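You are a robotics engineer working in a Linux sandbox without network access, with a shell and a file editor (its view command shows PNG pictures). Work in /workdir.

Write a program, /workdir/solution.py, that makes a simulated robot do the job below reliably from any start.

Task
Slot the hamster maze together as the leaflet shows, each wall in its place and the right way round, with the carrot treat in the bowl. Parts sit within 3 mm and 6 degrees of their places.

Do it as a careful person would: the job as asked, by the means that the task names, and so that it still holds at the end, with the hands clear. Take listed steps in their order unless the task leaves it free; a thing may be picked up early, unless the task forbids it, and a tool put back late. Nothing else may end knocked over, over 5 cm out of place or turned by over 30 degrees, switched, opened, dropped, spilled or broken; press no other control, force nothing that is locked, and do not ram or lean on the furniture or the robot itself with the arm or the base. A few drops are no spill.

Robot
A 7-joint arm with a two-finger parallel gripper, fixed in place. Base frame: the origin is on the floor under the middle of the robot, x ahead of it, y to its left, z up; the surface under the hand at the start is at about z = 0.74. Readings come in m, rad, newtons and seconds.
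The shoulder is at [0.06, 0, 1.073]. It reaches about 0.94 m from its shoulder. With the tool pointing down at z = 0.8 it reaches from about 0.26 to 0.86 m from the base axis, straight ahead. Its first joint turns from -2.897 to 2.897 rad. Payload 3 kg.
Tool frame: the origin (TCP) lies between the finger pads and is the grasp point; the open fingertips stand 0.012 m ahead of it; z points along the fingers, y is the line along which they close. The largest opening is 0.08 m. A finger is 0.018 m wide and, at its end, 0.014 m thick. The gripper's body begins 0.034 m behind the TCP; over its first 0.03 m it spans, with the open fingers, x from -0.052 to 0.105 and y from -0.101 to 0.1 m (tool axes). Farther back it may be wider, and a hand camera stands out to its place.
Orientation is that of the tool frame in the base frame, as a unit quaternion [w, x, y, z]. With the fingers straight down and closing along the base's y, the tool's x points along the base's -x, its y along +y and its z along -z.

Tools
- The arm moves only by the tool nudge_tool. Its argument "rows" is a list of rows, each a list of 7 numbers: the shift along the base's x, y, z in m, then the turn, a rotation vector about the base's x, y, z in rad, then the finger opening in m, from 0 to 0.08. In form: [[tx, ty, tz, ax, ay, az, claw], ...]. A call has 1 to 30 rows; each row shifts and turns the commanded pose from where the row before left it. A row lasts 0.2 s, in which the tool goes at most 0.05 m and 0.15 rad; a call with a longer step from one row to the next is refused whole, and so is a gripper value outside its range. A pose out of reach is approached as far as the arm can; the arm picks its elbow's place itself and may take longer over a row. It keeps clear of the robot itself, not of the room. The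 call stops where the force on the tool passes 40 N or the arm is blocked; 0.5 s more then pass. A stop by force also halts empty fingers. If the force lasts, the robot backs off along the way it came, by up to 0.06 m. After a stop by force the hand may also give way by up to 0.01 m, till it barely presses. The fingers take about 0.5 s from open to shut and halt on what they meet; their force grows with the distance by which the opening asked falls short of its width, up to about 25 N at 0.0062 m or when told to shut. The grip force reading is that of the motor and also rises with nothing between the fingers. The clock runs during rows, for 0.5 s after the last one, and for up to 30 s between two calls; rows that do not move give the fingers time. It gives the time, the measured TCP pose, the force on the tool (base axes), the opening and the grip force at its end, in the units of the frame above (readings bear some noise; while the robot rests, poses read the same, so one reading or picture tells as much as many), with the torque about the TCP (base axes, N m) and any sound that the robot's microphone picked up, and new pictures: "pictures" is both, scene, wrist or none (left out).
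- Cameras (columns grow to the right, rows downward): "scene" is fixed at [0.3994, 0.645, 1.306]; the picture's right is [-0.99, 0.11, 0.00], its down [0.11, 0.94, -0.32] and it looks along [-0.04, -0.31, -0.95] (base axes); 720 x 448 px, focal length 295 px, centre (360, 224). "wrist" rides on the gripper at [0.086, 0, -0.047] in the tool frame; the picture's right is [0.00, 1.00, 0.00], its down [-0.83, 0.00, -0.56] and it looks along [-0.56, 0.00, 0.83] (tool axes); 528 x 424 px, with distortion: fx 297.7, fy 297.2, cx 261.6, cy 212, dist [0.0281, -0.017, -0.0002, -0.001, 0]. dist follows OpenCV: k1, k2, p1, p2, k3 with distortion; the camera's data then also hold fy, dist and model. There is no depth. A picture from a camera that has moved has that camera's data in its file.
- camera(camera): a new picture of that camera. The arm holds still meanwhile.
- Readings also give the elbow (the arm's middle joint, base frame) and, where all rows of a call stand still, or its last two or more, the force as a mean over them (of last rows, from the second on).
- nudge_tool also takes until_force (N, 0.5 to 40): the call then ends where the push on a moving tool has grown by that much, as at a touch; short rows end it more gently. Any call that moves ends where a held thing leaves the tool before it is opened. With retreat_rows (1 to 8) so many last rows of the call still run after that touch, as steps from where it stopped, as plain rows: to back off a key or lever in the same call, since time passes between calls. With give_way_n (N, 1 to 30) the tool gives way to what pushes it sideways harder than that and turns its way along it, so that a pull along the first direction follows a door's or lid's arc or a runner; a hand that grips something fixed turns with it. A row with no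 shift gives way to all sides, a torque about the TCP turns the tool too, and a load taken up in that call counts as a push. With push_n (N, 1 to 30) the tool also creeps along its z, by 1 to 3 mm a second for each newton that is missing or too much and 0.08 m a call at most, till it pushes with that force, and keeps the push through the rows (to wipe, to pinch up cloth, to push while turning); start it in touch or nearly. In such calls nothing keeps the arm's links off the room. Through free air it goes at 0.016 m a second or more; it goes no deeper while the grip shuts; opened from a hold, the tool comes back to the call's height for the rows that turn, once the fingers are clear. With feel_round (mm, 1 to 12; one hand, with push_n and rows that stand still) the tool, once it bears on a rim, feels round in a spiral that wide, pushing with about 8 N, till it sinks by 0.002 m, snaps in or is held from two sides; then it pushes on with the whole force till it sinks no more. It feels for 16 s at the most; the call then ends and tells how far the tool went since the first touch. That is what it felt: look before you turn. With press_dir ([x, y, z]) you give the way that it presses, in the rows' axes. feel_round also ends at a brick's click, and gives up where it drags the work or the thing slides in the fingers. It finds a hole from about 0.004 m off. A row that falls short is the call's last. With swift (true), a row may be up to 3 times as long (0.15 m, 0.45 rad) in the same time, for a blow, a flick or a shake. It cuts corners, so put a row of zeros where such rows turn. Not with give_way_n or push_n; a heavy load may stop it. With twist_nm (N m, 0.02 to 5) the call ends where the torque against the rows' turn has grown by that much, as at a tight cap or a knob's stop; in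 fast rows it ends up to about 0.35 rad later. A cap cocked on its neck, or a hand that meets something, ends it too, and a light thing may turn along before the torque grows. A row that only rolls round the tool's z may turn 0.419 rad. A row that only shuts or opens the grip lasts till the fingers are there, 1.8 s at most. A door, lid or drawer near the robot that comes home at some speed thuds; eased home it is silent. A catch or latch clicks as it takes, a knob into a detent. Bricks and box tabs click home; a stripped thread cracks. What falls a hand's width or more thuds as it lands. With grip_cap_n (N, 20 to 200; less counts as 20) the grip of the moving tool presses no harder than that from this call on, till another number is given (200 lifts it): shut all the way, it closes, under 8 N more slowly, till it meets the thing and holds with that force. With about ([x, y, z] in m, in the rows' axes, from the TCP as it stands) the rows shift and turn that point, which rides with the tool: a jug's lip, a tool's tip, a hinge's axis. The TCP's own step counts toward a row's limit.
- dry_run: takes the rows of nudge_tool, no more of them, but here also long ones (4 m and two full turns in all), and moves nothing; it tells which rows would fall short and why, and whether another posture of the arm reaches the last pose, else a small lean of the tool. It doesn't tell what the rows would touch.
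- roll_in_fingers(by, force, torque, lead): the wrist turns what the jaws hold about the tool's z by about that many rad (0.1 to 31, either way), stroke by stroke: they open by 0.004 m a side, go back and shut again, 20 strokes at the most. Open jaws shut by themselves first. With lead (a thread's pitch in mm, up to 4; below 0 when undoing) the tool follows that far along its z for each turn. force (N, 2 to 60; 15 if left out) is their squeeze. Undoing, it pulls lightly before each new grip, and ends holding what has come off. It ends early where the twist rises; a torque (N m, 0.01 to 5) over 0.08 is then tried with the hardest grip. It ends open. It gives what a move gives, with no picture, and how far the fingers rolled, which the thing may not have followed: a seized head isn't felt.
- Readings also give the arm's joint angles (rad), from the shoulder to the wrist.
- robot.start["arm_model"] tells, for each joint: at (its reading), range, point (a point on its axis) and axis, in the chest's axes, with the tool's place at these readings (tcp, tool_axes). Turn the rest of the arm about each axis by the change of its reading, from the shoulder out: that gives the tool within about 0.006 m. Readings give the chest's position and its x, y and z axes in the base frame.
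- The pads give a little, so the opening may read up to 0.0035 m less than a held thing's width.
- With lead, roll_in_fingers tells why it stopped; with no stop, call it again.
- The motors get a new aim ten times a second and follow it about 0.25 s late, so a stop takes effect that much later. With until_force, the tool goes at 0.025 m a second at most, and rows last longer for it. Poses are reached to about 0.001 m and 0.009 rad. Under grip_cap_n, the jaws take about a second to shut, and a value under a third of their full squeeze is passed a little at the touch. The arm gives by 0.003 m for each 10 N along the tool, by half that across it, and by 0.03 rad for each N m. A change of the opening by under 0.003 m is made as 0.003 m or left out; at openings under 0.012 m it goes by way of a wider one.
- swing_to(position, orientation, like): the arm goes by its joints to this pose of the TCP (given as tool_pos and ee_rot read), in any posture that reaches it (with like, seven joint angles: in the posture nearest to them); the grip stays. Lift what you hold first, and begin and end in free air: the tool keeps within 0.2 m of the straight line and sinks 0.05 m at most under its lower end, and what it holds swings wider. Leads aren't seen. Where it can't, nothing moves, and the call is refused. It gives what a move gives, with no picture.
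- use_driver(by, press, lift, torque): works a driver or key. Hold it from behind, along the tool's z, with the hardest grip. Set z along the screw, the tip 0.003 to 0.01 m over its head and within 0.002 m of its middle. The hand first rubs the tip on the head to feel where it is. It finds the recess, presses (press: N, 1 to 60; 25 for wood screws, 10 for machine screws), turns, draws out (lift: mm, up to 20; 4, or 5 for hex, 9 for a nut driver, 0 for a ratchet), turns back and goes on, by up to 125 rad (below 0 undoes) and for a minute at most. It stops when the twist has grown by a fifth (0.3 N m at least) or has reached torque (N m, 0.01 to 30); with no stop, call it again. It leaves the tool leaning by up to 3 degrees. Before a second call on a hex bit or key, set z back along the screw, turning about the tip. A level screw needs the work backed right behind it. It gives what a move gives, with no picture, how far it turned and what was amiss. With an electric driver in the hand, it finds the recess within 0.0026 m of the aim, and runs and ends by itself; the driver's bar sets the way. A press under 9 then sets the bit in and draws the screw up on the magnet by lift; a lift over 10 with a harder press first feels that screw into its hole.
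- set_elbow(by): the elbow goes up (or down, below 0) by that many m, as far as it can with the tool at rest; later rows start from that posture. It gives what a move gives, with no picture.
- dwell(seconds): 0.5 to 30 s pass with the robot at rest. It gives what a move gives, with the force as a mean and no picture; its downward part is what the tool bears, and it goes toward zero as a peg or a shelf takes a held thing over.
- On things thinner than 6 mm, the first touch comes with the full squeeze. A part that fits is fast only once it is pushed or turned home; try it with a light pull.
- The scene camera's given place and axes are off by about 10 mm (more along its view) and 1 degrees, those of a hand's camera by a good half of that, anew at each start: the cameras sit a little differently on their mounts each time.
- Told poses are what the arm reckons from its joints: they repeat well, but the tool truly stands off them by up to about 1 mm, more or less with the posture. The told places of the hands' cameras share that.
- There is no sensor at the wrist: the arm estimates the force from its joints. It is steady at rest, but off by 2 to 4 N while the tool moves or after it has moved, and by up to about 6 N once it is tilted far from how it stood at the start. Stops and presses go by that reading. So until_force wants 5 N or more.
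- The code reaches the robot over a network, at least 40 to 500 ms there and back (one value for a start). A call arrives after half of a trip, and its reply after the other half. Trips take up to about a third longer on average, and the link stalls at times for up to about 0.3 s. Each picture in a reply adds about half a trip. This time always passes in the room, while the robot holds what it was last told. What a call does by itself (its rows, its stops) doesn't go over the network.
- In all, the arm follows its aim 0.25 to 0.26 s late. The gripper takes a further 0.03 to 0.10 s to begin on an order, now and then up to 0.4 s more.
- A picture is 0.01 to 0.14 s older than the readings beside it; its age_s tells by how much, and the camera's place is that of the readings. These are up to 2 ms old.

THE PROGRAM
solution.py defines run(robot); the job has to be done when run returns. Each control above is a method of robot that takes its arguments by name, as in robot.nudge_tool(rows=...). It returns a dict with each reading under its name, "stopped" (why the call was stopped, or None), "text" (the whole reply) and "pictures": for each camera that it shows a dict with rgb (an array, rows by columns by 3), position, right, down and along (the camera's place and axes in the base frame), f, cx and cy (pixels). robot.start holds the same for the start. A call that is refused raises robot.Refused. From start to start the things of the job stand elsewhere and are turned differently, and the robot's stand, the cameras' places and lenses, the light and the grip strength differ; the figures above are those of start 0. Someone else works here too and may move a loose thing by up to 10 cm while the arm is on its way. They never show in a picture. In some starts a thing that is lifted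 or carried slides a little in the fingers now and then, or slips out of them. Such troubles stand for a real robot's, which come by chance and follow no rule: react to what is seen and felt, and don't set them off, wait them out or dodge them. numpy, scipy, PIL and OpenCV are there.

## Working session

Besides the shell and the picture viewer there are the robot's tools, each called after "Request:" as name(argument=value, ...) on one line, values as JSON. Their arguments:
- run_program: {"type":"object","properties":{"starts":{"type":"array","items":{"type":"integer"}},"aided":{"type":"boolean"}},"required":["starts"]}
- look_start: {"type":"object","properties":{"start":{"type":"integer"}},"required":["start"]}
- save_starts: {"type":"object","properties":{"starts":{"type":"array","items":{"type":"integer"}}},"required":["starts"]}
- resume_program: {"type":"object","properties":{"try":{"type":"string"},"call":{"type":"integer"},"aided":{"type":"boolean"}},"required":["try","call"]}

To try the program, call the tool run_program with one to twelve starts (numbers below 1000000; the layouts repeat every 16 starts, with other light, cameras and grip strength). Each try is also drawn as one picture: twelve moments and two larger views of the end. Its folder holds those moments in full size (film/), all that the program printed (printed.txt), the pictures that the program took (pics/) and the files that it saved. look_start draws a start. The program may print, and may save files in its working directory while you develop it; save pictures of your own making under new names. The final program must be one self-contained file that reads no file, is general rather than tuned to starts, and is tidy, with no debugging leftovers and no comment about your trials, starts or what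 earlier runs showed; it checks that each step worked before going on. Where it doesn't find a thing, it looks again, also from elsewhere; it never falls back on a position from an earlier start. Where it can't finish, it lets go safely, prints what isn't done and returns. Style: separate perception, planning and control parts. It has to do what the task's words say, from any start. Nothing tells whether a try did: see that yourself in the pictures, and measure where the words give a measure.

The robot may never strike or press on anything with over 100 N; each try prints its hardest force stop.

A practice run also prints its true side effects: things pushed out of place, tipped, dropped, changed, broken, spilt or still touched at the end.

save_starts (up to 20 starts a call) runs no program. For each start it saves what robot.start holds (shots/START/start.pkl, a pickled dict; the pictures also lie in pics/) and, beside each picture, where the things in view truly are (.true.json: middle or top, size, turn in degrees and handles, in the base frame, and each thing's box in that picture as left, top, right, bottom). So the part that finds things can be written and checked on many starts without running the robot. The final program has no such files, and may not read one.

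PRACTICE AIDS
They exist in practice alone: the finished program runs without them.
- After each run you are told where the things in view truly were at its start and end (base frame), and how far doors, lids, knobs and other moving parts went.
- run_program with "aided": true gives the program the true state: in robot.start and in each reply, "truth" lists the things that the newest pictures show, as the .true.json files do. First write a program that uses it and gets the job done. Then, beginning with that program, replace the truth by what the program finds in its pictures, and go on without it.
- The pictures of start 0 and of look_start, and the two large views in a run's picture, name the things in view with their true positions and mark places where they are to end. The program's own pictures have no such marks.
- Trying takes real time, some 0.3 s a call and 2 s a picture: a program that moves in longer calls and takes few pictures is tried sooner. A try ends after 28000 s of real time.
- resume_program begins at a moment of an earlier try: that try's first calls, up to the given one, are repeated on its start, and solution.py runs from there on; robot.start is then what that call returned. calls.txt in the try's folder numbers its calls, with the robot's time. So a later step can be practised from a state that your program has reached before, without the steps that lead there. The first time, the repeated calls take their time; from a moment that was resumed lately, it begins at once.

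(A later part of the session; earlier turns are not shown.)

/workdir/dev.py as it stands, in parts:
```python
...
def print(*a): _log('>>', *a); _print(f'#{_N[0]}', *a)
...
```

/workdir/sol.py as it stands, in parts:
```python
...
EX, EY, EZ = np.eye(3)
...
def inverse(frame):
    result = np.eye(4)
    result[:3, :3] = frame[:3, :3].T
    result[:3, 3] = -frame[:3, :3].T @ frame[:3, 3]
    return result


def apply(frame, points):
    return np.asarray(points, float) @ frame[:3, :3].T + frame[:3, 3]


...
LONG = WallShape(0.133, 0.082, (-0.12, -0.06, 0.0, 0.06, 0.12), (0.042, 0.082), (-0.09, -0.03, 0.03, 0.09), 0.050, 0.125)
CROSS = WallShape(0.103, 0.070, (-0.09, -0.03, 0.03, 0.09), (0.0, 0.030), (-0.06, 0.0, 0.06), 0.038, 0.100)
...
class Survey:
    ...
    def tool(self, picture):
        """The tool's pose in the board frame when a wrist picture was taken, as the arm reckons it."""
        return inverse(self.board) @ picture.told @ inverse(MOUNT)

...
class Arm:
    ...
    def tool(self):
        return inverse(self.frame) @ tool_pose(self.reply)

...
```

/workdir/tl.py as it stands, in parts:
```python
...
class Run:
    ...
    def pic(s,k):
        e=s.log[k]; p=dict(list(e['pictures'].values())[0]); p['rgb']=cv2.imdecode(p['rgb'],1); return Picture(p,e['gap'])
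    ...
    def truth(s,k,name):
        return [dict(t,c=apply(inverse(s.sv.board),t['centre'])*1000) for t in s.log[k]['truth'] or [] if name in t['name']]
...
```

```bash
cd /workdir && awk '/== green long/{n=1} /== yellow long/{n=0} n==1' runs/012_start13/log.txt | cut -c1-170 | head -120
```

```text
== green long wall (call 127)
 take c[-302.8   11.    25. ] yaw 0.0 roll 0.0 pitch -0.0 hold [ 0.  0. 62.] lean -0 TRUE c[-303.    11.7   24.2] yaw -0 tilt 0 z[-16.  66.]
   #128 nudge t203 at[-302.7   10.2   88.3] off[ 0.1 -0.8  0.3] [ 0.1  0.2 -0. ] F[2.7 1.6 1.9] gap 24.0 q3 0.90 
   #129 set_e t205 at[-302.8   10.2   88.4] off[-0.  -0.8  0.4] [ 0.1  0.2 -0. ] F[ 1.3  0.1 -1.1] gap 24.0 q3 0.44  out of reach, approached as far as the arm can: row 1
   #130 nudge t207 at[-302.4   10.7   46.4] off[ 0.4 -0.3  0.4] [ 0.1  0.2 -0. ] F[3.1 1.6 2.8] gap 24.0 q3 0.40 
   #131 nudge t208 at[-302.3   11.    46.5] off[ 0.5 -0.   0.5] [ 0.2  0.2 -0. ] F[2.5 1.9 3.3] gap 4.0 q3 0.39 
   #133 nudge t210 at[-302.1   10.2   60.8] off[ 0.7 -0.8 -0.2] [ 0.   0.2 -0. ] F[ 1.7  1.7 -1.9] gap 4.0 q3 0.41 
   #134 nudge t213 at[  0.1 -80.   93.2] off[-0.  -1.   0.5] [ 0.1  0.  -0. ] F[ 0.8 -0.   1.7] gap 4.0 q3 0.35 
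  pic50 measure 0.95 True slid [0.6 0.  0.1] [0.  0.3 0. ]
  sight c[  0.5 -80.2  71.5] yaw 0.0 roll 0.1 pitch -0.3 TRUE c[ -0.1 -79.8  71.2] yaw -0 tilt 0 z[ 31. 113.]
   #136 nudge t216 at[ -0.  -78.6  66.7] off[ 0.3 -0.8  0.6] [0.4 0.1 0. ] F[2.7 0.1 1. ] gap 4.0 q3 0.32 
  pic51 measure 0.95 True slid [ 0.5  0.  -0. ] [0.  0.2 0. ]
  sight c[  0.3 -78.4  44.9] yaw 0.0 roll 0.3 pitch 0.2 TRUE c[ -0.1 -78.8  44.2] yaw -0 tilt 1 z[ 3. 87.]
   #138 nudge t217 at[ -0.3 -79.4  66.7] off[ 0.4 -1.1  0.5] [0.2 0.1 0.1] F[ 2.8  0.8 -1.5] gap 4.0 q3 0.32 
  pic52 measure 0.95 True slid [ 0.5  0.  -0. ] [0.  0.2 0. ]
  sight c[  0.1 -79.5  45.2] yaw 0.0 roll -0.1 pitch 0.0 TRUE c[ -1.1 -79.8  44.2] yaw -0 tilt 0 z[ 4. 87.]
   #140 nudge t218 at[ -0.3 -79.4  66.7] off[ 0.5 -1.6  0.7] [0.1 0.1 0.2] F[ 2.8  0.7 -1.5] gap 4.0 q3 0.32 
   #141 nudge t220 at[ -0.  -78.3  60.4] off[ 0.8 -0.5 13.7] [ 0.1  0.1 -0. ] F[1.8 0.4 1.5] gap 4.0 q3 0.31 TOUCH
  pic53 measure 0.94 True slid [0.6 0.  0.1] [0.  0.3 0. ]
  sight c[  0.4 -78.7  38.4] yaw -0.0 roll -0.1 pitch -0.0 TRUE c[ -0.1 -78.7  38.2] yaw -0 tilt 0 z[-3. 80.]
   #143 nudge t223 at[  0.3 -78.6  59.1] off[ 0.3 -0.3 -1.3] [ 0.2  0.2 -0. ] F[ 4.9 -0.3  4.9] gap 4.0 q3 0.31 
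  pic54 measure 0.95 True slid [0.7 0.  0.1] [0.  0.3 0. ]
  sight c[  0.8 -78.8  37.4] yaw -0.0 roll 0.0 pitch 0.2 TRUE c[ -0.1 -78.7  37.2] yaw -0 tilt 1 z[-5. 80.]
   #145 nudge t225 at[ -0.8 -78.7  70.1] off[-1.1 -0.1 -0.6] [ 0.1  0.1 -0. ] F[ 1.   0.6 -1.5] gap 4.0 q3 0.33 
  pic55 measure 0.94 True slid [0.5 0.  0.1] [0.  0.1 0. ]
  sight c[ -0.4 -78.9  48.3] yaw -0.0 roll 0.1 pitch 0.3 TRUE c[ -1.1 -78.8  47.2] yaw -0 tilt 1 z[ 6. 91.]
   #147 nudge t226 at[ -0.6 -78.7  67.4] off[-1.2 -0.1  0. ] [-0.1 -0.  -0. ] F[1.9 0.3 0.7] gap 4.0 q3 0.31 
  pic56 measure 0.95 True slid [0.5 0.  0.1] [0.  0.1 0. ]
  sight c[ -0.  -79.   45.7] yaw -0.0 roll -0.2 pitch -0.1 TRUE c[ -1.1 -78.8  45.2] yaw -0 tilt 0 z[ 4. 87.]
   #149 nudge t227 at[ -0.5 -78.6  66.4] off[-1.1  0.1 -0.2] [-0.2 -0.2 -0.1] F[1.4 1.2 1.3] gap 4.0 q3 0.31 
  pic57 measure 0.94 True slid [0.5 0.  0.1] [0.  0.1 0. ]
  sight c[ -0.1 -78.9  44.8] yaw -0.0 roll -0.1 pitch -0.1 TRUE c[ -1.1 -78.8  44.2] yaw -0 tilt 0 z[ 3. 86.]
   #151 nudge t230 at[  0.3 -78.6  58.9] off[-0.3  0.1 12.2] [-0.3  0.2 -0.1] F[2.3 0.2 2.2] gap 4.0 q3 0.31 TOUCH
  pic58 measure 0.95 True slid [0.1 0.  0.1] [ 0.  -0.2  0. ]
  sight c[  0.5 -78.8  37.3] yaw -0.0 roll -0.2 pitch 0.6 TRUE c[ -0.1 -78.7  36.2] yaw -0 tilt 1 z[-6. 80.]
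   #153 nudge t232 at[  1.7 -78.7  57.1] off[-2.1 -0.1 -1.8] [ 0.4 -0.4 -0. ] F[-4.4  0.   3.1] gap 4.0 q3 0.30 
  pic59 measure 0.95 True slid [0.1 0.  0.1] [ 0.  -0.2  0. ]
  sight c[  1.8 -78.9  35.3] yaw -0.0 roll 0.2 pitch 0.3 TRUE c[  0.9 -78.7  34.2] yaw -0 tilt 1 z[-7. 78.]
   #155 nudge t234 at[  3.2 -78.4  69.8] off[ 1.5  0.3 -0.9] [-0. -0. -0.] F[-0.4  1.6 -0.9] gap 4.0 q3 0.32 
  pic60 measure 0.95 True slid [-0.9  0.   0.1] [ 0. -1.  0.]
  sight c[  2.9 -78.7  48. ] yaw -0.1 roll 0.2 pitch 1.1 TRUE c[  2.9 -78.8  47.2] yaw -0 tilt 1 z[ 4. 92.]
   #157 nudge t236 at[  0.6 -78.3  66.6] off[ 1.6 -0.  -1.1] [-0.1  0.1 -0.1] F[ 0.9 -0.   1.7] gap 4.0 q3 0.30 
  pic61 measure 0.96 True slid [-0.9  0.   0.1] [ 0. -1.  0.]
  sight c[  0.8 -78.6  45. ] yaw -0.1 roll -0.2 pitch 0.2 TRUE c[ -0.1 -78.8  44.2] yaw -0 tilt 1 z[ 3. 87.]
   #159 nudge t237 at[  0.5 -78.3  66.7] off[ 1.6 -0.3 -1. ] [-0.   0.2  0.3] F[-0.1 -0.   1.4] gap 4.0 q3 0.30 
  pic62 measure 0.96 True slid [-0.9  0.   0.1] [ 0. -1.  0.]
  sight c[  0.8 -78.5  45. ] yaw 0.4 roll 0.2 pitch -0.0 TRUE c[ -0.1 -78.8  44.2] yaw -0 tilt 0 z[ 3. 87.]
   #161 nudge t238 at[ -0.  -77.9  66.7] off[ 1.2 -0.1 -1. ] [-0.4 -0.1  0.2] F[-0.1 -0.5  0.2] gap 4.0 q3 0.29 
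   #162 nudge t240 at[  0.5 -78.   59.6] off[ 1.7 -0.2 12.9] [-0.5  0.2  0.4] F[1.2 1.1 0.5] gap 4.0 q3 0.29 TOUCH
  pic63 measure 0.96 True slid [-1.   0.   0.1] [ 0.  -1.2  0. ]
  sight c[  0.5 -78.5  37.9] yaw 0.0 roll -0.6 pitch 0.3 TRUE c[ -0.1 -78.7  37.2] yaw -0 tilt 1 z[-4. 80.]
   #164 nudge t243 at[  0.5 -78.3  54.1] off[ 0.  -0.3 -5.5] [ 0.3 -0.2 -0.1] F[1.9 0.9 1.4] gap 4.0 q3 0.28 
  pic64 measure 0.95 True slid [-1.   0.   0.1] [ 0.  -1.2  0. ]
  sight c[  0.7 -78.7  32.4] yaw -0.0 roll -0.3 pitch 0.1 TRUE c[ -0.1 -78.7  31.2] yaw -0 tilt 1 z[-10.  75.]
   #166 nudge t245 at[  0.5 -77.9  71.2] off[-0.   0.4  0.5] [ 0.  -0.  -0.1] F[ 3.3  1.7 -1. ] gap 4.0 q3 0.30 
  pic65 measure 0.96 True slid [-1.   0.   0.1] [ 0.  -1.2  0. ]
  sight c[  0.6 -78.3  49.2] yaw -0.1 roll -0.3 pitch 0.1 TRUE c[ -0.1 -77.8  48.2] yaw -0 tilt 1 z[ 7. 91.]
   #168 nudge t246 at[  0.1 -79.1  67.2] off[-0.5  0.7  0.7] [ 0.  -0.1 -0.2] F[0.6 1.9 1.2] gap 4.0 q3 0.29 
  pic66 measure 0.96 True slid [-1.1  0.   0.1] [ 0.  -1.3  0. ]
  sight c[  0.3 -79.5  45.5] yaw -0.1 roll 0.2 pitch -0.0 TRUE c[ -0.1 -79.8  45.2] yaw -0 tilt 0 z[ 4. 87.]
   #170 nudge t248 at[  1.1 -79.6  66. ] off[ 0.1  0.3 -0. ] [ 0.3 -0.2 -0.3] F[1.6 2.5 0.6] gap 4.0 q3 0.29 
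  pic67 measure 0.96 True slid [-1.1  0.   0.1] [ 0.  -1.3  0. ]
  sight c[  1.2 -79.9  44.5] yaw -0.1 roll 0.2 pitch -0.0 TRUE c[  0.9 -79.8  44.2] yaw -0 tilt 0 z[ 3. 86.]
   #172 nudge t249 at[ -0.  -78.9  67.2] off[-0.5  0.7  0.6] [ 0.  -0.   0.1] F[1.7 1.4 0. ] gap 4.0 q3 0.30 
   #173 nudge t251 at[  0.3 -78.9  62. ] off[-0.2  0.7 15.3] [ 0.  -0.   0.1] F[ 1.4  0.5 -0.3] gap 4.0 q3 0.29 TOUCH
  pic68 measure 0.95 True slid [-1.   0.   0.1] [ 0.  -1.3  0. ]
  sight c[  0.6 -79.5  40.3] yaw 0.4 roll -0.3 pitch 0.2 TRUE c[ -0.1 -79.7  39.2] yaw -0 tilt 1 z[-2. 83.]
   #175 nudge t253 at[  0.2 -78.9  55.7] off[-0.1  0.  -6.3] [-0.2 -0.2 -0.4] F[2.1 2.3 2.9] gap 4.0 q3 0.28 
  pic69 measure 0.96 True slid [-1.2  0.   0.1] [ 0.  -1.3  0. ]
  sight c[  0.5 -79.2  34.1] yaw 0.0 roll -0.4 pitch -0.0 TRUE c[ -0.1 -78.7  33.2] yaw -0 tilt 0 z[-8. 76.]
   #177 nudge t255 at[  0.1 -79.4  70.7] off[-0.1 -0.5 -0. ] [-0.  -0.   0.1] F[ 0.4  1.6 -1.8] gap 4.0 q3 0.30 
  pic70 measure 0.96 True slid [-1.3  0.  -0. ] [ 0.  -1.4  0. ]
  sight c[  0.4 -79.8  49.2] yaw 0.1 roll -0.5 pitch 0.1 TRUE c[ -0.1 -79.8  48.2] yaw -0 tilt 1 z[ 8. 91.]
   #179 nudge t257 at[  1.5 -78.2  67. ] off[-0.   0.   0.5] [0.2 0.2 0.2] F[ 0.3  1.2 -0.2] gap 4.0 q3 0.29 
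  pic71 measure 0.96 True slid [-1.   0.   0.1] [ 0.  -1.3  0. ]
  sight c[  1.9 -78.3  45.1] yaw 0.1 roll 0.2 pitch 0.2 TRUE c[  0.9 -77.8  44.2] yaw -0 tilt 1 z[ 3. 88.]
   #181 nudge t258 at[  1.4 -78.7  66.9] off[0.1 0.2 0.5] [ 0.2 -0.   0.3] F[2.3 2.  0.7] gap 4.0 q3 0.29 
  pic72 measure 0.95 True slid [-1.3  0.  -0. ] [ 0.  -1.4  0. ]
  sight c[  1.4 -79.2  45.3] yaw 0.1 roll 0.0 pitch -0.2 TRUE c[  0.9 -78.8  44.2] yaw -0 tilt 0 z[ 4. 87.]
   #183 nudge t260 at[  2.2 -78.4  65.6] off[ 0.5  0.3 -0.5] [0.3 0.1 0.1] F[2.  1.3 0.6] gap 4.0 q3 0.29 
   #184 nudge t261 at[  1.2 -78.8  60.7] off[-0.5 -0.1 14.1] [0.4 0.1 0.2] F[ 1.6 -0.1  1.3] gap 4.0 q3 0.28 TOUCH
  pic73 measure 0.95 True slid [-1.  0. -0.] [ 0.  -1.3  0. ]
  sight c[  1.3 -78.9  39. ] yaw -0.2 roll 0.1 pitch 0.1 TRUE c[  0.9 -78.8  38.2] yaw -0 tilt 0 z[-3. 81.]
   #186 nudge t264 at[  1.7 -78.7  57.7] off[ 0.5  0.1 -3. ] [-0.3  0.2  0.1] F[1.8 0.8 4.6] gap 4.0 q3 0.28 
  pic74 measure 0.96 True slid [-1.1  0.  -0. ] [ 0.  -1.3  0. ]
  sight c[  1.6 -79.   36.1] yaw -0.1 roll -0.1 pitch 0.3 TRUE c[  0.9 -78.7  35.2] yaw -0 tilt 1 z[-6. 78.]
   #188 nudge t266 at[  1.8 -78.8  70.5] off[ 0.1 -0.1 -0.1] [ 0.1 -0.1  0. ] F[ 0.8  2.  -0.8] gap 4.0 q3 0.30 
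  pic75 measure 0.96 True slid [-0.9  0.   0.1] [ 0.  -1.2  0. ]
  sight c[  2.1 -79.   48.6] yaw -0.1 roll -0.1 pitch 0.0 TRUE c[  1.9 -78.8  48.2] yaw -0 tilt 0 z[ 7. 91.]
   #190 nudge t267 at[ -0.3 -79.   67.1] off[ 0.4 -0.3  0. ] [-0.  -0.1 -0.1] F[3.  0.3 0. ] gap 4.0 q3 0.29 
  pic76 measure 0.96 True slid [-1.1  0.   0.1] [ 0.  -1.3  0. ]
  sight c[ -0.3 -79.1  45.6] yaw -0.1 roll -0.1 pitch 0.2 TRUE c[ -1.1 -78.8  45.2] yaw -0 tilt 0 z[ 4. 88.]
   #192 nudge t269 at[ -0.7 -79.   66.4] off[ 0.  -0.4 -0.1] [ 0.4 -0.1 -0.4] F[0.8 0.2 1.1] gap 4.0 q3 0.29 
  pic77 measure 0.96 True slid [-1.1  0.  -0. ] [ 0.  -1.3  0. ]
  sight c[ -0.3 -79.   44.7] yaw -0.1 roll 0.4 pitch -0.0 TRUE c[ -1.1 -78.8  44.2] yaw -0 tilt 0 z[ 3. 86.]
   #194 nudge t270 at[ -0.6 -78.9  66.3] off[ 0.1 -0.5 -0.5] [0.3 0.1 0. ] F[1.4 0.5 1.8] gap 4.0 q3 0.29 
   #195 nudge t272 at[  0.5 -78.5  58.7] off[ 1.2 -0.1 12.1] [ 0.1  0.1 -0.2] F[3.8 0.3 3.2] gap 4.0 q3 0.28 TOUCH
  pic78 measure 0.96 True slid [-1.5  0.  -0. ] [ 0.  -1.7  0. ]
  sight c[  0.7 -78.8  37.2] yaw 0.1 roll -0.2 pitch 0.6 TRUE c[ -0.1 -78.7  36.2] yaw -0 tilt 1 z[-6. 80.]
   #197 nudge t275 at[  2.1 -78.6  55.8] off[-1.9 -0.1 -2.9] [ 0.2 -0.2  0. ] F[-2.6 -1.9  2.6] gap 4.0 q3 0.28 
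  pic79 measure 0.96 True slid [-1.5  0.   0. ] [ 0.  -1.7  0. ]
  sight c[  1.8 -78.8  33.9] yaw 0.1 roll -0.1 pitch 0.4 TRUE c[  1.9 -78.7  33.2] yaw -0 tilt 1 z[-9. 77.]
   #199 nudge t277 at[  3.2 -78.6  69.9] off[ 1.1 -0.  -0.7] [0.1 0.1 0.2] F[ 3.3  0.7 -2.1] gap 4.0 q3 0.29 
>> green long wall: the green long wall does not go into its place
 rack
   #200 nudge t282 at[-302.3   16.2  109.7] off[ 1. -0. -1.] [ 0.2 -0.1  0.1] F[1.8 1.6 0.6] gap 4.0 q3 0.42 
   #201 nudge t285 at[-303.2   16.4   60.4] off[ 0.1  0.2 11.7] [ 0.2 -0.6  0.1] F[0.9 1.2 2.7] gap 4.0 q3 0.37 TOUCH
   #202 nudge t288 at[-303.2   17.2   60.4] off[0.  0.8 0. ] [-0.2  0.2 -0. ] F[ 1.2 -1.8  9.8] gap 4.0 q3 0.38 
   #204 nudge t289 at[-302.6   16.3   64. ] off[ 0.6 -0.9 -4.4] [ 0. -0. -0.] F[ 2.   1.4 -0.8] gap 4.0 q3 0.38 
  pic81 measure 0.99 True slid [-0.4  0.  -0.1] [ 0.  -0.2  0. ]
  sight c[-302.9   15.4   42.6] yaw 0.0 roll -0.0 pitch 0.2 TRUE c[-303.    15.7   42.2] yaw -0 tilt 0 z[ 2. 84.]
   #206 nudge t291 at[-302.8   11.8   64.1] off[ 0.6 -1.  -4.7] [-0.   0.2  0. ] F[2.1 1.2 0.3] gap 4.0 q3 0.38 
  pic82 measure 0.99 True slid [-0.4  0.  -0.1] [ 0.  -0.2  0. ]
  sight c[-303.1   11.2   42.7] yaw 0.0 roll -0.1 pitch 0.2 TRUE c[-303.    11.7   42.2] yaw -0 tilt 0 z[ 2. 84.]
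   #208 nudge t292 at[-302.9   11.9   64.1] off[ 0.6 -0.6 -4.9] [-0.1  0.5  0. ] F[2.  1.1 0.3] gap 4.0 q3 0.38 
  pic83 measure 0.99 True slid [-0.2  0.  -0.1] [ 0.  -0.1  0. ]
  sight c[-303.    11.2   42.7] yaw 0.0 roll -0.1 pitch 0.2 TRUE c[-303.    11.7   42.2] yaw -0 tilt 0 z[ 2. 84.]
   #210 nudge t294 at[-302.9   10.9   65. ] off[ 0.7 -1.3 -4.3] [0.1 0.1 0.1] F[ 0.6 -0.7 -0. ] gap 4.0 q3 0.37 
   #211 nudge t297 at[-302.8   11.5   47.4] off[ 0.8 -0.7  5. ] [0.1 0.1 0.1] F[ 1.4  0.3 -1.1] gap 4.0 q3 0.36 TOUCH
  pic84 measure 0.99 True slid [-0.6  0.  -0.1] [ 0.  -0.4  0. ]
```

```bash
cd /workdir && awk '/== brown long/{n=1} /== green long/{n=0} n==1' runs/012_start7/log.txt | cut -c1-170 | head -70
```

```text
== brown long wall (call 102)
 take c[-302.8   61.    25. ] yaw 0.0 roll 0.0 pitch -0.0 hold [ 0.  0. 62.] lean -0 TRUE c[-303.2   61.3   25. ] yaw 0 tilt 0 z[-16.  66.]
   #103 nudge t159 at[-302.9   62.1   88. ] off[-0.1  1.1  0. ] [-0.   0.1 -0. ] F[ 0.6 -0.3  1. ] gap 24.0 q3 0.83 
   #104 set_e t161 at[-303.4   61.5   88.1] off[-0.5  0.5  0.1] [ 0.1  0.2 -0. ] F[-0.3  0.3 -0.4] gap 24.0 q3 0.37  out of reach, approached as far as the arm can: row 1
   #105 nudge t163 at[-302.8   61.2   46.1] off[0.  0.2 0.1] [-0.   0.1 -0. ] F[-0.3 -0.   0.9] gap 24.0 q3 0.35 
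   #106 nudge t164 at[-302.8   61.1   46.2] off[0.  0.1 0.2] [-0.2  0.1 -0. ] F[-0.4 -0.6  1.2] gap 4.0 q3 0.35 
   #108 nudge t165 at[-302.7   61.6   61.2] off[0.1 0.6 0.2] [-0.   0.1 -0. ] F[ 0.4 -0.2 -0.6] gap 4.0 q3 0.36 
   #109 nudge t170 at[ -0.1 101.5  93. ] off[-0.   0.5  0.6] [-0.   0.1 -0. ] F[0.6 0.3 1.4] gap 4.0 q3 0.32 
  pic40 measure 0.98 True slid [-0.3  0.  -0.1] [ 0.  -0.1  0. ]
  sight c[ -0.2 101.9  71.6] yaw -0.1 roll -0.1 pitch 0.2 TRUE c[ -1.2 101.7  71.6] yaw 0 tilt 0 z[ 31. 113.]
   #111 nudge t172 at[ -0.4 100.7  66.1] off[-0.5  0.6  0.4] [-0.1  0.2 -0.1] F[ 0.6 -0.6  1. ] gap 4.0 q3 0.31 
  pic41 measure 0.98 True slid [0.  0.  0.1] [0.  0.1 0. ]
  sight c[ -0.5 101.   44.8] yaw -0.2 roll -0.1 pitch -0.1 TRUE c[ -1.3 100.3  44.6] yaw 0 tilt 0 z[ 4. 86.]
   #113 nudge t173 at[  0.7 100.8  66.1] off[0.2 0.8 0.1] [-0.2  0.2 -0.3] F[ 0.  -0.6  1.2] gap 4.0 q3 0.31 
  pic42 measure 0.98 True slid [0.  0.  0.1] [0.  0.1 0. ]
  sight c[  0.7 101.1  44.9] yaw -0.2 roll -0.1 pitch -0.1 TRUE c[ -0.5 101.   44.6] yaw 0 tilt 0 z[ 4. 86.]
   #115 nudge t174 at[ -0.4 100.5  66.4] off[-0.3  0.7  0.3] [ 0.1  0.2 -0.1] F[-0.1 -0.4  1. ] gap 4.0 q3 0.31 
   #116 nudge t176 at[ -0.6 100.9  61.2] off[-0.4  1.1 14.7] [ 0.2 -0.2 -0.2] F[0.9 0.3 2.3] gap 4.0 q3 0.31 TOUCH
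  pic43 measure 0.99 True slid [-0.5  0.  -0.1] [ 0.  -0.1  0. ]
  sight c[ -0.8 101.5  39.6] yaw 0.2 roll 0.4 pitch -0.2 TRUE c[ -1.3 101.8  39.6] yaw 0 tilt 1 z[-2. 82.]
   #118 nudge t179 at[  0.1 100.4  59.4] off[ 0.7 -0.6 -1.7] [-0.1  0.6 -0.1] F[ 1.8 -0.9  4. ] gap 4.0 q3 0.31 
  pic44 measure 0.98 True slid [-0.2  0.   0. ] [ 0.  -0.1  0. ]
  sight c[ -0.3 100.9  37.9] yaw 0.1 roll 0.3 pitch 0.3 TRUE c[ -0.6 101.1  38.6] yaw 0 tilt 0 z[-3. 80.]
   #120 nudge t180 at[ -0.4 100.4  70. ] off[-0.5 -0.  -0.4] [ 0.  -0.4  0.4] F[ 0.6 -1.2  0.6] gap 4.0 q3 0.31 
  pic45 measure 0.99 True slid [-0.2  0.   0.1] [0. 0. 0.]
  sight c[ -0.4 100.8  48.5] yaw 0.4 roll 0.3 pitch -0.1 TRUE c[ -1.2 100.3  48.6] yaw 0 tilt 0 z[ 8. 90.]
   #122 nudge t182 at[ -0.2 101.2  66.7] off[-0.8  0.5 -0.3] [-0.1 -0.6  0.3] F[ 0.2 -2.1  0.5] gap 4.0 q3 0.31 
  pic46 measure 0.98 True slid [-0.2  0.   0.1] [0. 0. 0.]
  sight c[ -0.4 101.6  45.3] yaw -0.1 roll -0.2 pitch -0.1 TRUE c[ -1.3 101.8  45.6] yaw 0 tilt 0 z[ 5. 87.]
   #124 nudge t183 at[  0.1 100.4  66.6] off[-0.9  0.4 -0. ] [-0.1 -0.2 -0. ] F[ 0.5 -1.9 -0.4] gap 4.0 q3 0.31 
  pic47 measure 0.98 True slid [-0.5  0.  -0. ] [ 0.  -0.1  0. ]
  sight c[ -0.2 100.8  45.2] yaw -0.1 roll 0.1 pitch 0.4 TRUE c[ -0.5 101.   45.6] yaw 0 tilt 0 z[ 4. 87.]
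   #126 nudge t184 at[  0.3 100.3  66.3] off[-0.8  0.  -0.1] [ 0.  -0.4  0.5] F[ 0.8 -1.   0.2] gap 4.0 q3 0.31 
   #127 nudge t186 at[  0.8 100.2  61. ] off[-0.3 -0.  14.7] [-0.1  0.1  0.5] F[ 1.3 -1.7  0.7] gap 4.0 q3 0.31 TOUCH
  pic48 measure 0.98 True slid [-0.7  0.  -0. ] [ 0.  -0.3  0. ]
  sight c[  0.1 100.7  40. ] yaw 0.4 roll 0.0 pitch 0.5 TRUE c[  0.2 100.3  39.5] yaw 0 tilt 0 z[-1. 82.]
   #129 nudge t189 at[  1.7 100.5  60.3] off[-2.6  0.2 -0.7] [ 0.2 -0.7 -0.5] F[-3.2 -0.9  3.7] gap 4.0 q3 0.31 
  pic49 measure 0.98 True slid [-0.2  0.   0.1] [0. 0. 0.]
  sight c[  1.5 100.9  39.1] yaw 0.0 roll 0.3 pitch -0.4 TRUE c[  0.9 101.1  39.5] yaw 0 tilt 0 z[-2. 81.]
   #131 nudge t190 at[  3.7 100.4  69. ] off[ 1.9 -0.1 -1.3] [0.1 0.1 0.1] F[ 0.1 -1.2  0.8] gap 4.0 q3 0.31 
  pic50 measure 0.98 True slid [-0.2  0.   0.1] [0. 0. 0.]
  sight c[  3.6 100.7  47.5] yaw 0.1 roll 0.2 pitch -0.3 TRUE c[  3.  100.3  47.5] yaw 0 tilt 0 z[ 7. 90.]
   #133 nudge t192 at[  1.1 101.6  67.2] off[ 2.1  0.1 -0.7] [-0.2  0.2  0.2] F[ 0.4 -1.   0.1] gap 4.0 q3 0.31 
  pic51 measure 0.98 True slid [-0.5  0.  -0. ] [ 0.  -0.1  0. ]
  sight c[  0.6 101.7  45.5] yaw 0.1 roll -0.2 pitch 0.2 TRUE c[  0.2 101.8  45.6] yaw 0 tilt 0 z[ 5. 88.]
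   #135 nudge t193 at[  1.1 101.5  67.2] off[ 2.2  0.1 -0.1] [-0.4  0.4  0.3] F[ 0.4 -1.1  0.1] gap 4.0 q3 0.31 
  pic52 measure 0.98 True slid [-0.5  0.  -0. ] [ 0.  -0.1  0. ]
  sight c[  0.6 101.7  45.5] yaw 0.1 roll -0.2 pitch 0.2 TRUE c[  0.2 101.8  45.6] yaw 0 tilt 0 z[ 5. 87.]
   #137 nudge t194 at[  0.7 101.2  65.9] off[ 1.9 -0.1 -0.9] [-0.   0.2  0.4] F[ 0.1 -1.5  0.8] gap 4.0 q3 0.31 
   #138 nudge t196 at[  0.8 100.8  59.9] off[ 2.  -0.5 13.6] [-0.   0.2  0.4] F[-0.1 -1.8  2. ] gap 4.0 q3 0.31 TOUCH
  pic53 measure 0.99 True slid [0.  0.  0.1] [0.  0.2 0. ]
  sight c[  0.6 101.4  38.8] yaw 0.1 roll 0.3 pitch -0.6 TRUE c[ -0.6 101.1  38.6] yaw 0 tilt 1 z[-3. 82.]
   #140 nudge t199 at[ -0.7 101.   58.9] off[ 1.9  0.1 -1.1] [-0.2 -0.3 -0.2] F[ 3.3 -2.8  3.4] gap 4.0 q3 0.30 
  pic54 measure 0.98 True slid [-0.3  0.  -0. ] [0.  0.1 0. ]
  sight c[ -0.7 101.3  37.5] yaw -0.2 roll 0.1 pitch -0.7 TRUE c[ -2.  101.1  37.6] yaw 0 tilt 1 z[-5. 81.]
   #142 nudge t200 at[ -2.5 101.3  69. ] off[-1.7  0.3 -1.4] [ 0. -0. -0.] F[-0.3 -0.9  2.1] gap 4.0 q3 0.31 
  pic55 measure 0.98 True slid [ 0.2  0.  -0. ] [0.  0.5 0. ]
  sight c[ -2.4 101.6  47.5] yaw -0.2 roll 0.1 pitch -1.1 TRUE c[ -2.7 101.7  47.6] yaw 0 tilt 1 z[ 4. 92.]
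   #144 nudge t202 at[  0.4 100.2  66.2] off[-1.7  0.5 -1.5] [ 0.1  0.2 -0.2] F[-0.3  0.2  2.3] gap 4.0 q3 0.32 
  pic56 measure 0.98 True slid [ 0.2  0.  -0. ] [0.  0.5 0. ]
  sight c[  0.2 100.5  44.9] yaw -0.1 roll 0.1 pitch 0.2 TRUE c[ -0.5 101.   44.6] yaw 0 tilt 0 z[ 4. 87.]
   #146 nudge t203 at[  0.5 100.3  66.3] off[-1.4  0.8 -1.5] [0.1 0.4 0.3] F[-0.1  0.2  2.3] gap 4.0 q3 0.32 
  pic57 measure 0.98 True slid [ 0.4  0.  -0. ] [0.  0.6 0. ]
  sight c[  0.2 100.6  44.7] yaw 0.4 roll 0.1 pitch 0.1 TRUE c[  0.2 100.3  44.5] yaw 0 tilt 0 z[ 4. 87.]
   #148 nudge t204 at[ 0.3 99.5 67. ] off[-1.4  0.4 -1.1] [0.2 0.4 0.2] F[-0.1 -0.3  1.9] gap 4.0 q3 0.32 
   #149 nudge t206 at[ 0.4 99.7 61.7] off[-1.2  0.5 15.4] [0.2 0.4 0.2] F[-0.3 -0.5  2.5] gap 4.0 q3 0.32 TOUCH
  pic58 measure 0.98 True slid [0.6 0.  0.1] [0.  0.8 0. ]
  sight c[  0.2 100.   40.4] yaw -0.2 roll 0.0 pitch -0.1 TRUE c[-0.6 99.6 40.5] yaw 0 tilt 0 z[ 0. 82.]
   #151 nudge t209 at[  0.  100.5  57.3] off[-0.4  0.8 -4.4] [ 0.1 -0.2 -0. ] F[-0.2  0.4  1.2] gap 4.0 q3 0.32 
  pic59 measure 0.98 True slid [ 0.4  0.  -0. ] [0.  0.7 0. ]
```

```bash
cd /workdir && cat > t_slide.py <<'E'
from tl import *
for name in sys.argv[1:]:
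    R=Run(name); print('==',name); last=None
    for k,e in enumerate(R.log):
        if not e['held'] or 'wall' not in e['held'][0]: last=None; continue
        nm,ih=e['held']; tool=R.sv.tool(R.pic(k)); sh=LONG if 'long' in nm else CROSS
        est=apply(tool@ih,EZ*sh.height/2)
        c=R.truth(k,nm)
        if not c: continue
        t=min(c,key=lambda t:np.linalg.norm(t['c']/1000-est))
        loc=apply(inverse(tool),t['c']/1000)*1000
        if last is None or last[0]!=nm: print('\n',nm,end=': '); last=(nm,loc)
        d=loc-last[1]
        if np.abs(d).max()>1.8: print(f"pic{k} {d} h{(t['foot_top_z'][1]-t['foot_top_z'][0])*1000:.0f}",end=' ')
    print()
E
python t_slide.py 012_start3 012_start4 012_start5 012_start7 012_start6 012_start11 012_start13 | cut -c1-400; grep -h "False" runs/012_*/log.txt | cut -c1-150
```

```text
== 012_start3

 blue long wall: 
 brown long wall: 
 green long wall: 
 yellow long wall: 
 white cross wall: 
 white cross wall: 
 red cross wall: 
 brown cross wall: 
 brown cross wall: 
 pink cross wall: 
== 012_start4

 blue long wall: 
 brown long wall: 
 green long wall: 
 yellow long wall: 
 white cross wall: 
 red cross wall: pic80 [-5.52  1.59 -5.59] h70 
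 red cross wall: 
 brown cross wall: 
 brown cross wall: 
 brown cross wall: 
 pink cross wall: 
== 012_start5

 blue long wall: 
 brown long wall: 
 green long wall: 
 yellow long wall: 
 white cross wall: 
 red cross wall: 
 brown cross wall: 
 brown cross wall: 
 brown cross wall: pic106 [ -1.25  -0.15 -19.44] h133 pic107 [ -0.99  -0.03 -19.17] h130 pic108 [ -0.94   0.68 -19.04] h132 pic109 [ -1.07   0.54 -19.31] h133 
== 012_start7

 blue long wall: 
 brown long wall: 
 brown long wall: pic86 [1.92 0.05 0.16] h82 pic87 [1.98 0.75 0.05] h82 pic88 [1.85 0.52 0.83] h83 pic90 [ 1.81 -0.18  0.28] h82 
 brown long wall: 
 green long wall: 
 yellow long wall: 
 white cross wall: 
 red cross wall: 
 brown cross wall: 
 brown cross wall: 
 brown cross wall: 
 pink cross wall: 
== 012_start6

 blue long wall: 
 brown long wall: 
 green long wall: 
 yellow long wall: 
 white cross wall: 
 red cross wall: 
 brown cross wall: 
 brown cross wall: 
 pink cross wall: 
== 012_start11

 blue long wall: 
 brown long wall: 
 green long wall: 
 yellow long wall: 
 white cross wall: 
 red cross wall: 
 brown cross wall: 
 brown cross wall: 
 pink cross wall: 
== 012_start13

 blue long wall: 
 brown long wall: 
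 green long wall: 
 green long wall: 
 yellow long wall: 
 white cross wall: 
 red cross wall: 
 brown cross wall: 
 brown cross wall: 
 pink cross wall: 
  pic70 measure 0.98 False slid [0. 0. 0.] [0. 0. 0.]
  pic90 measure 0.98 False slid [-2.1  0.  -0.6] [ 0.  -0.7  0. ]
  pic105 measure 1.00 False slid [-2.5  0.  -1.3] [ 0.  -1.4  0. ]
  pic109 measure 0.99 False slid [-1.7  0.  -0. ] [ 0.  -0.5  0. ]
  pic85 measure 0.90 False slid [2.8 0.  0.6] [0.  1.3 0. ]
  pic146 measure 0.99 False slid [2.2 0.  0.6] [0.  0.8 0. ]
```

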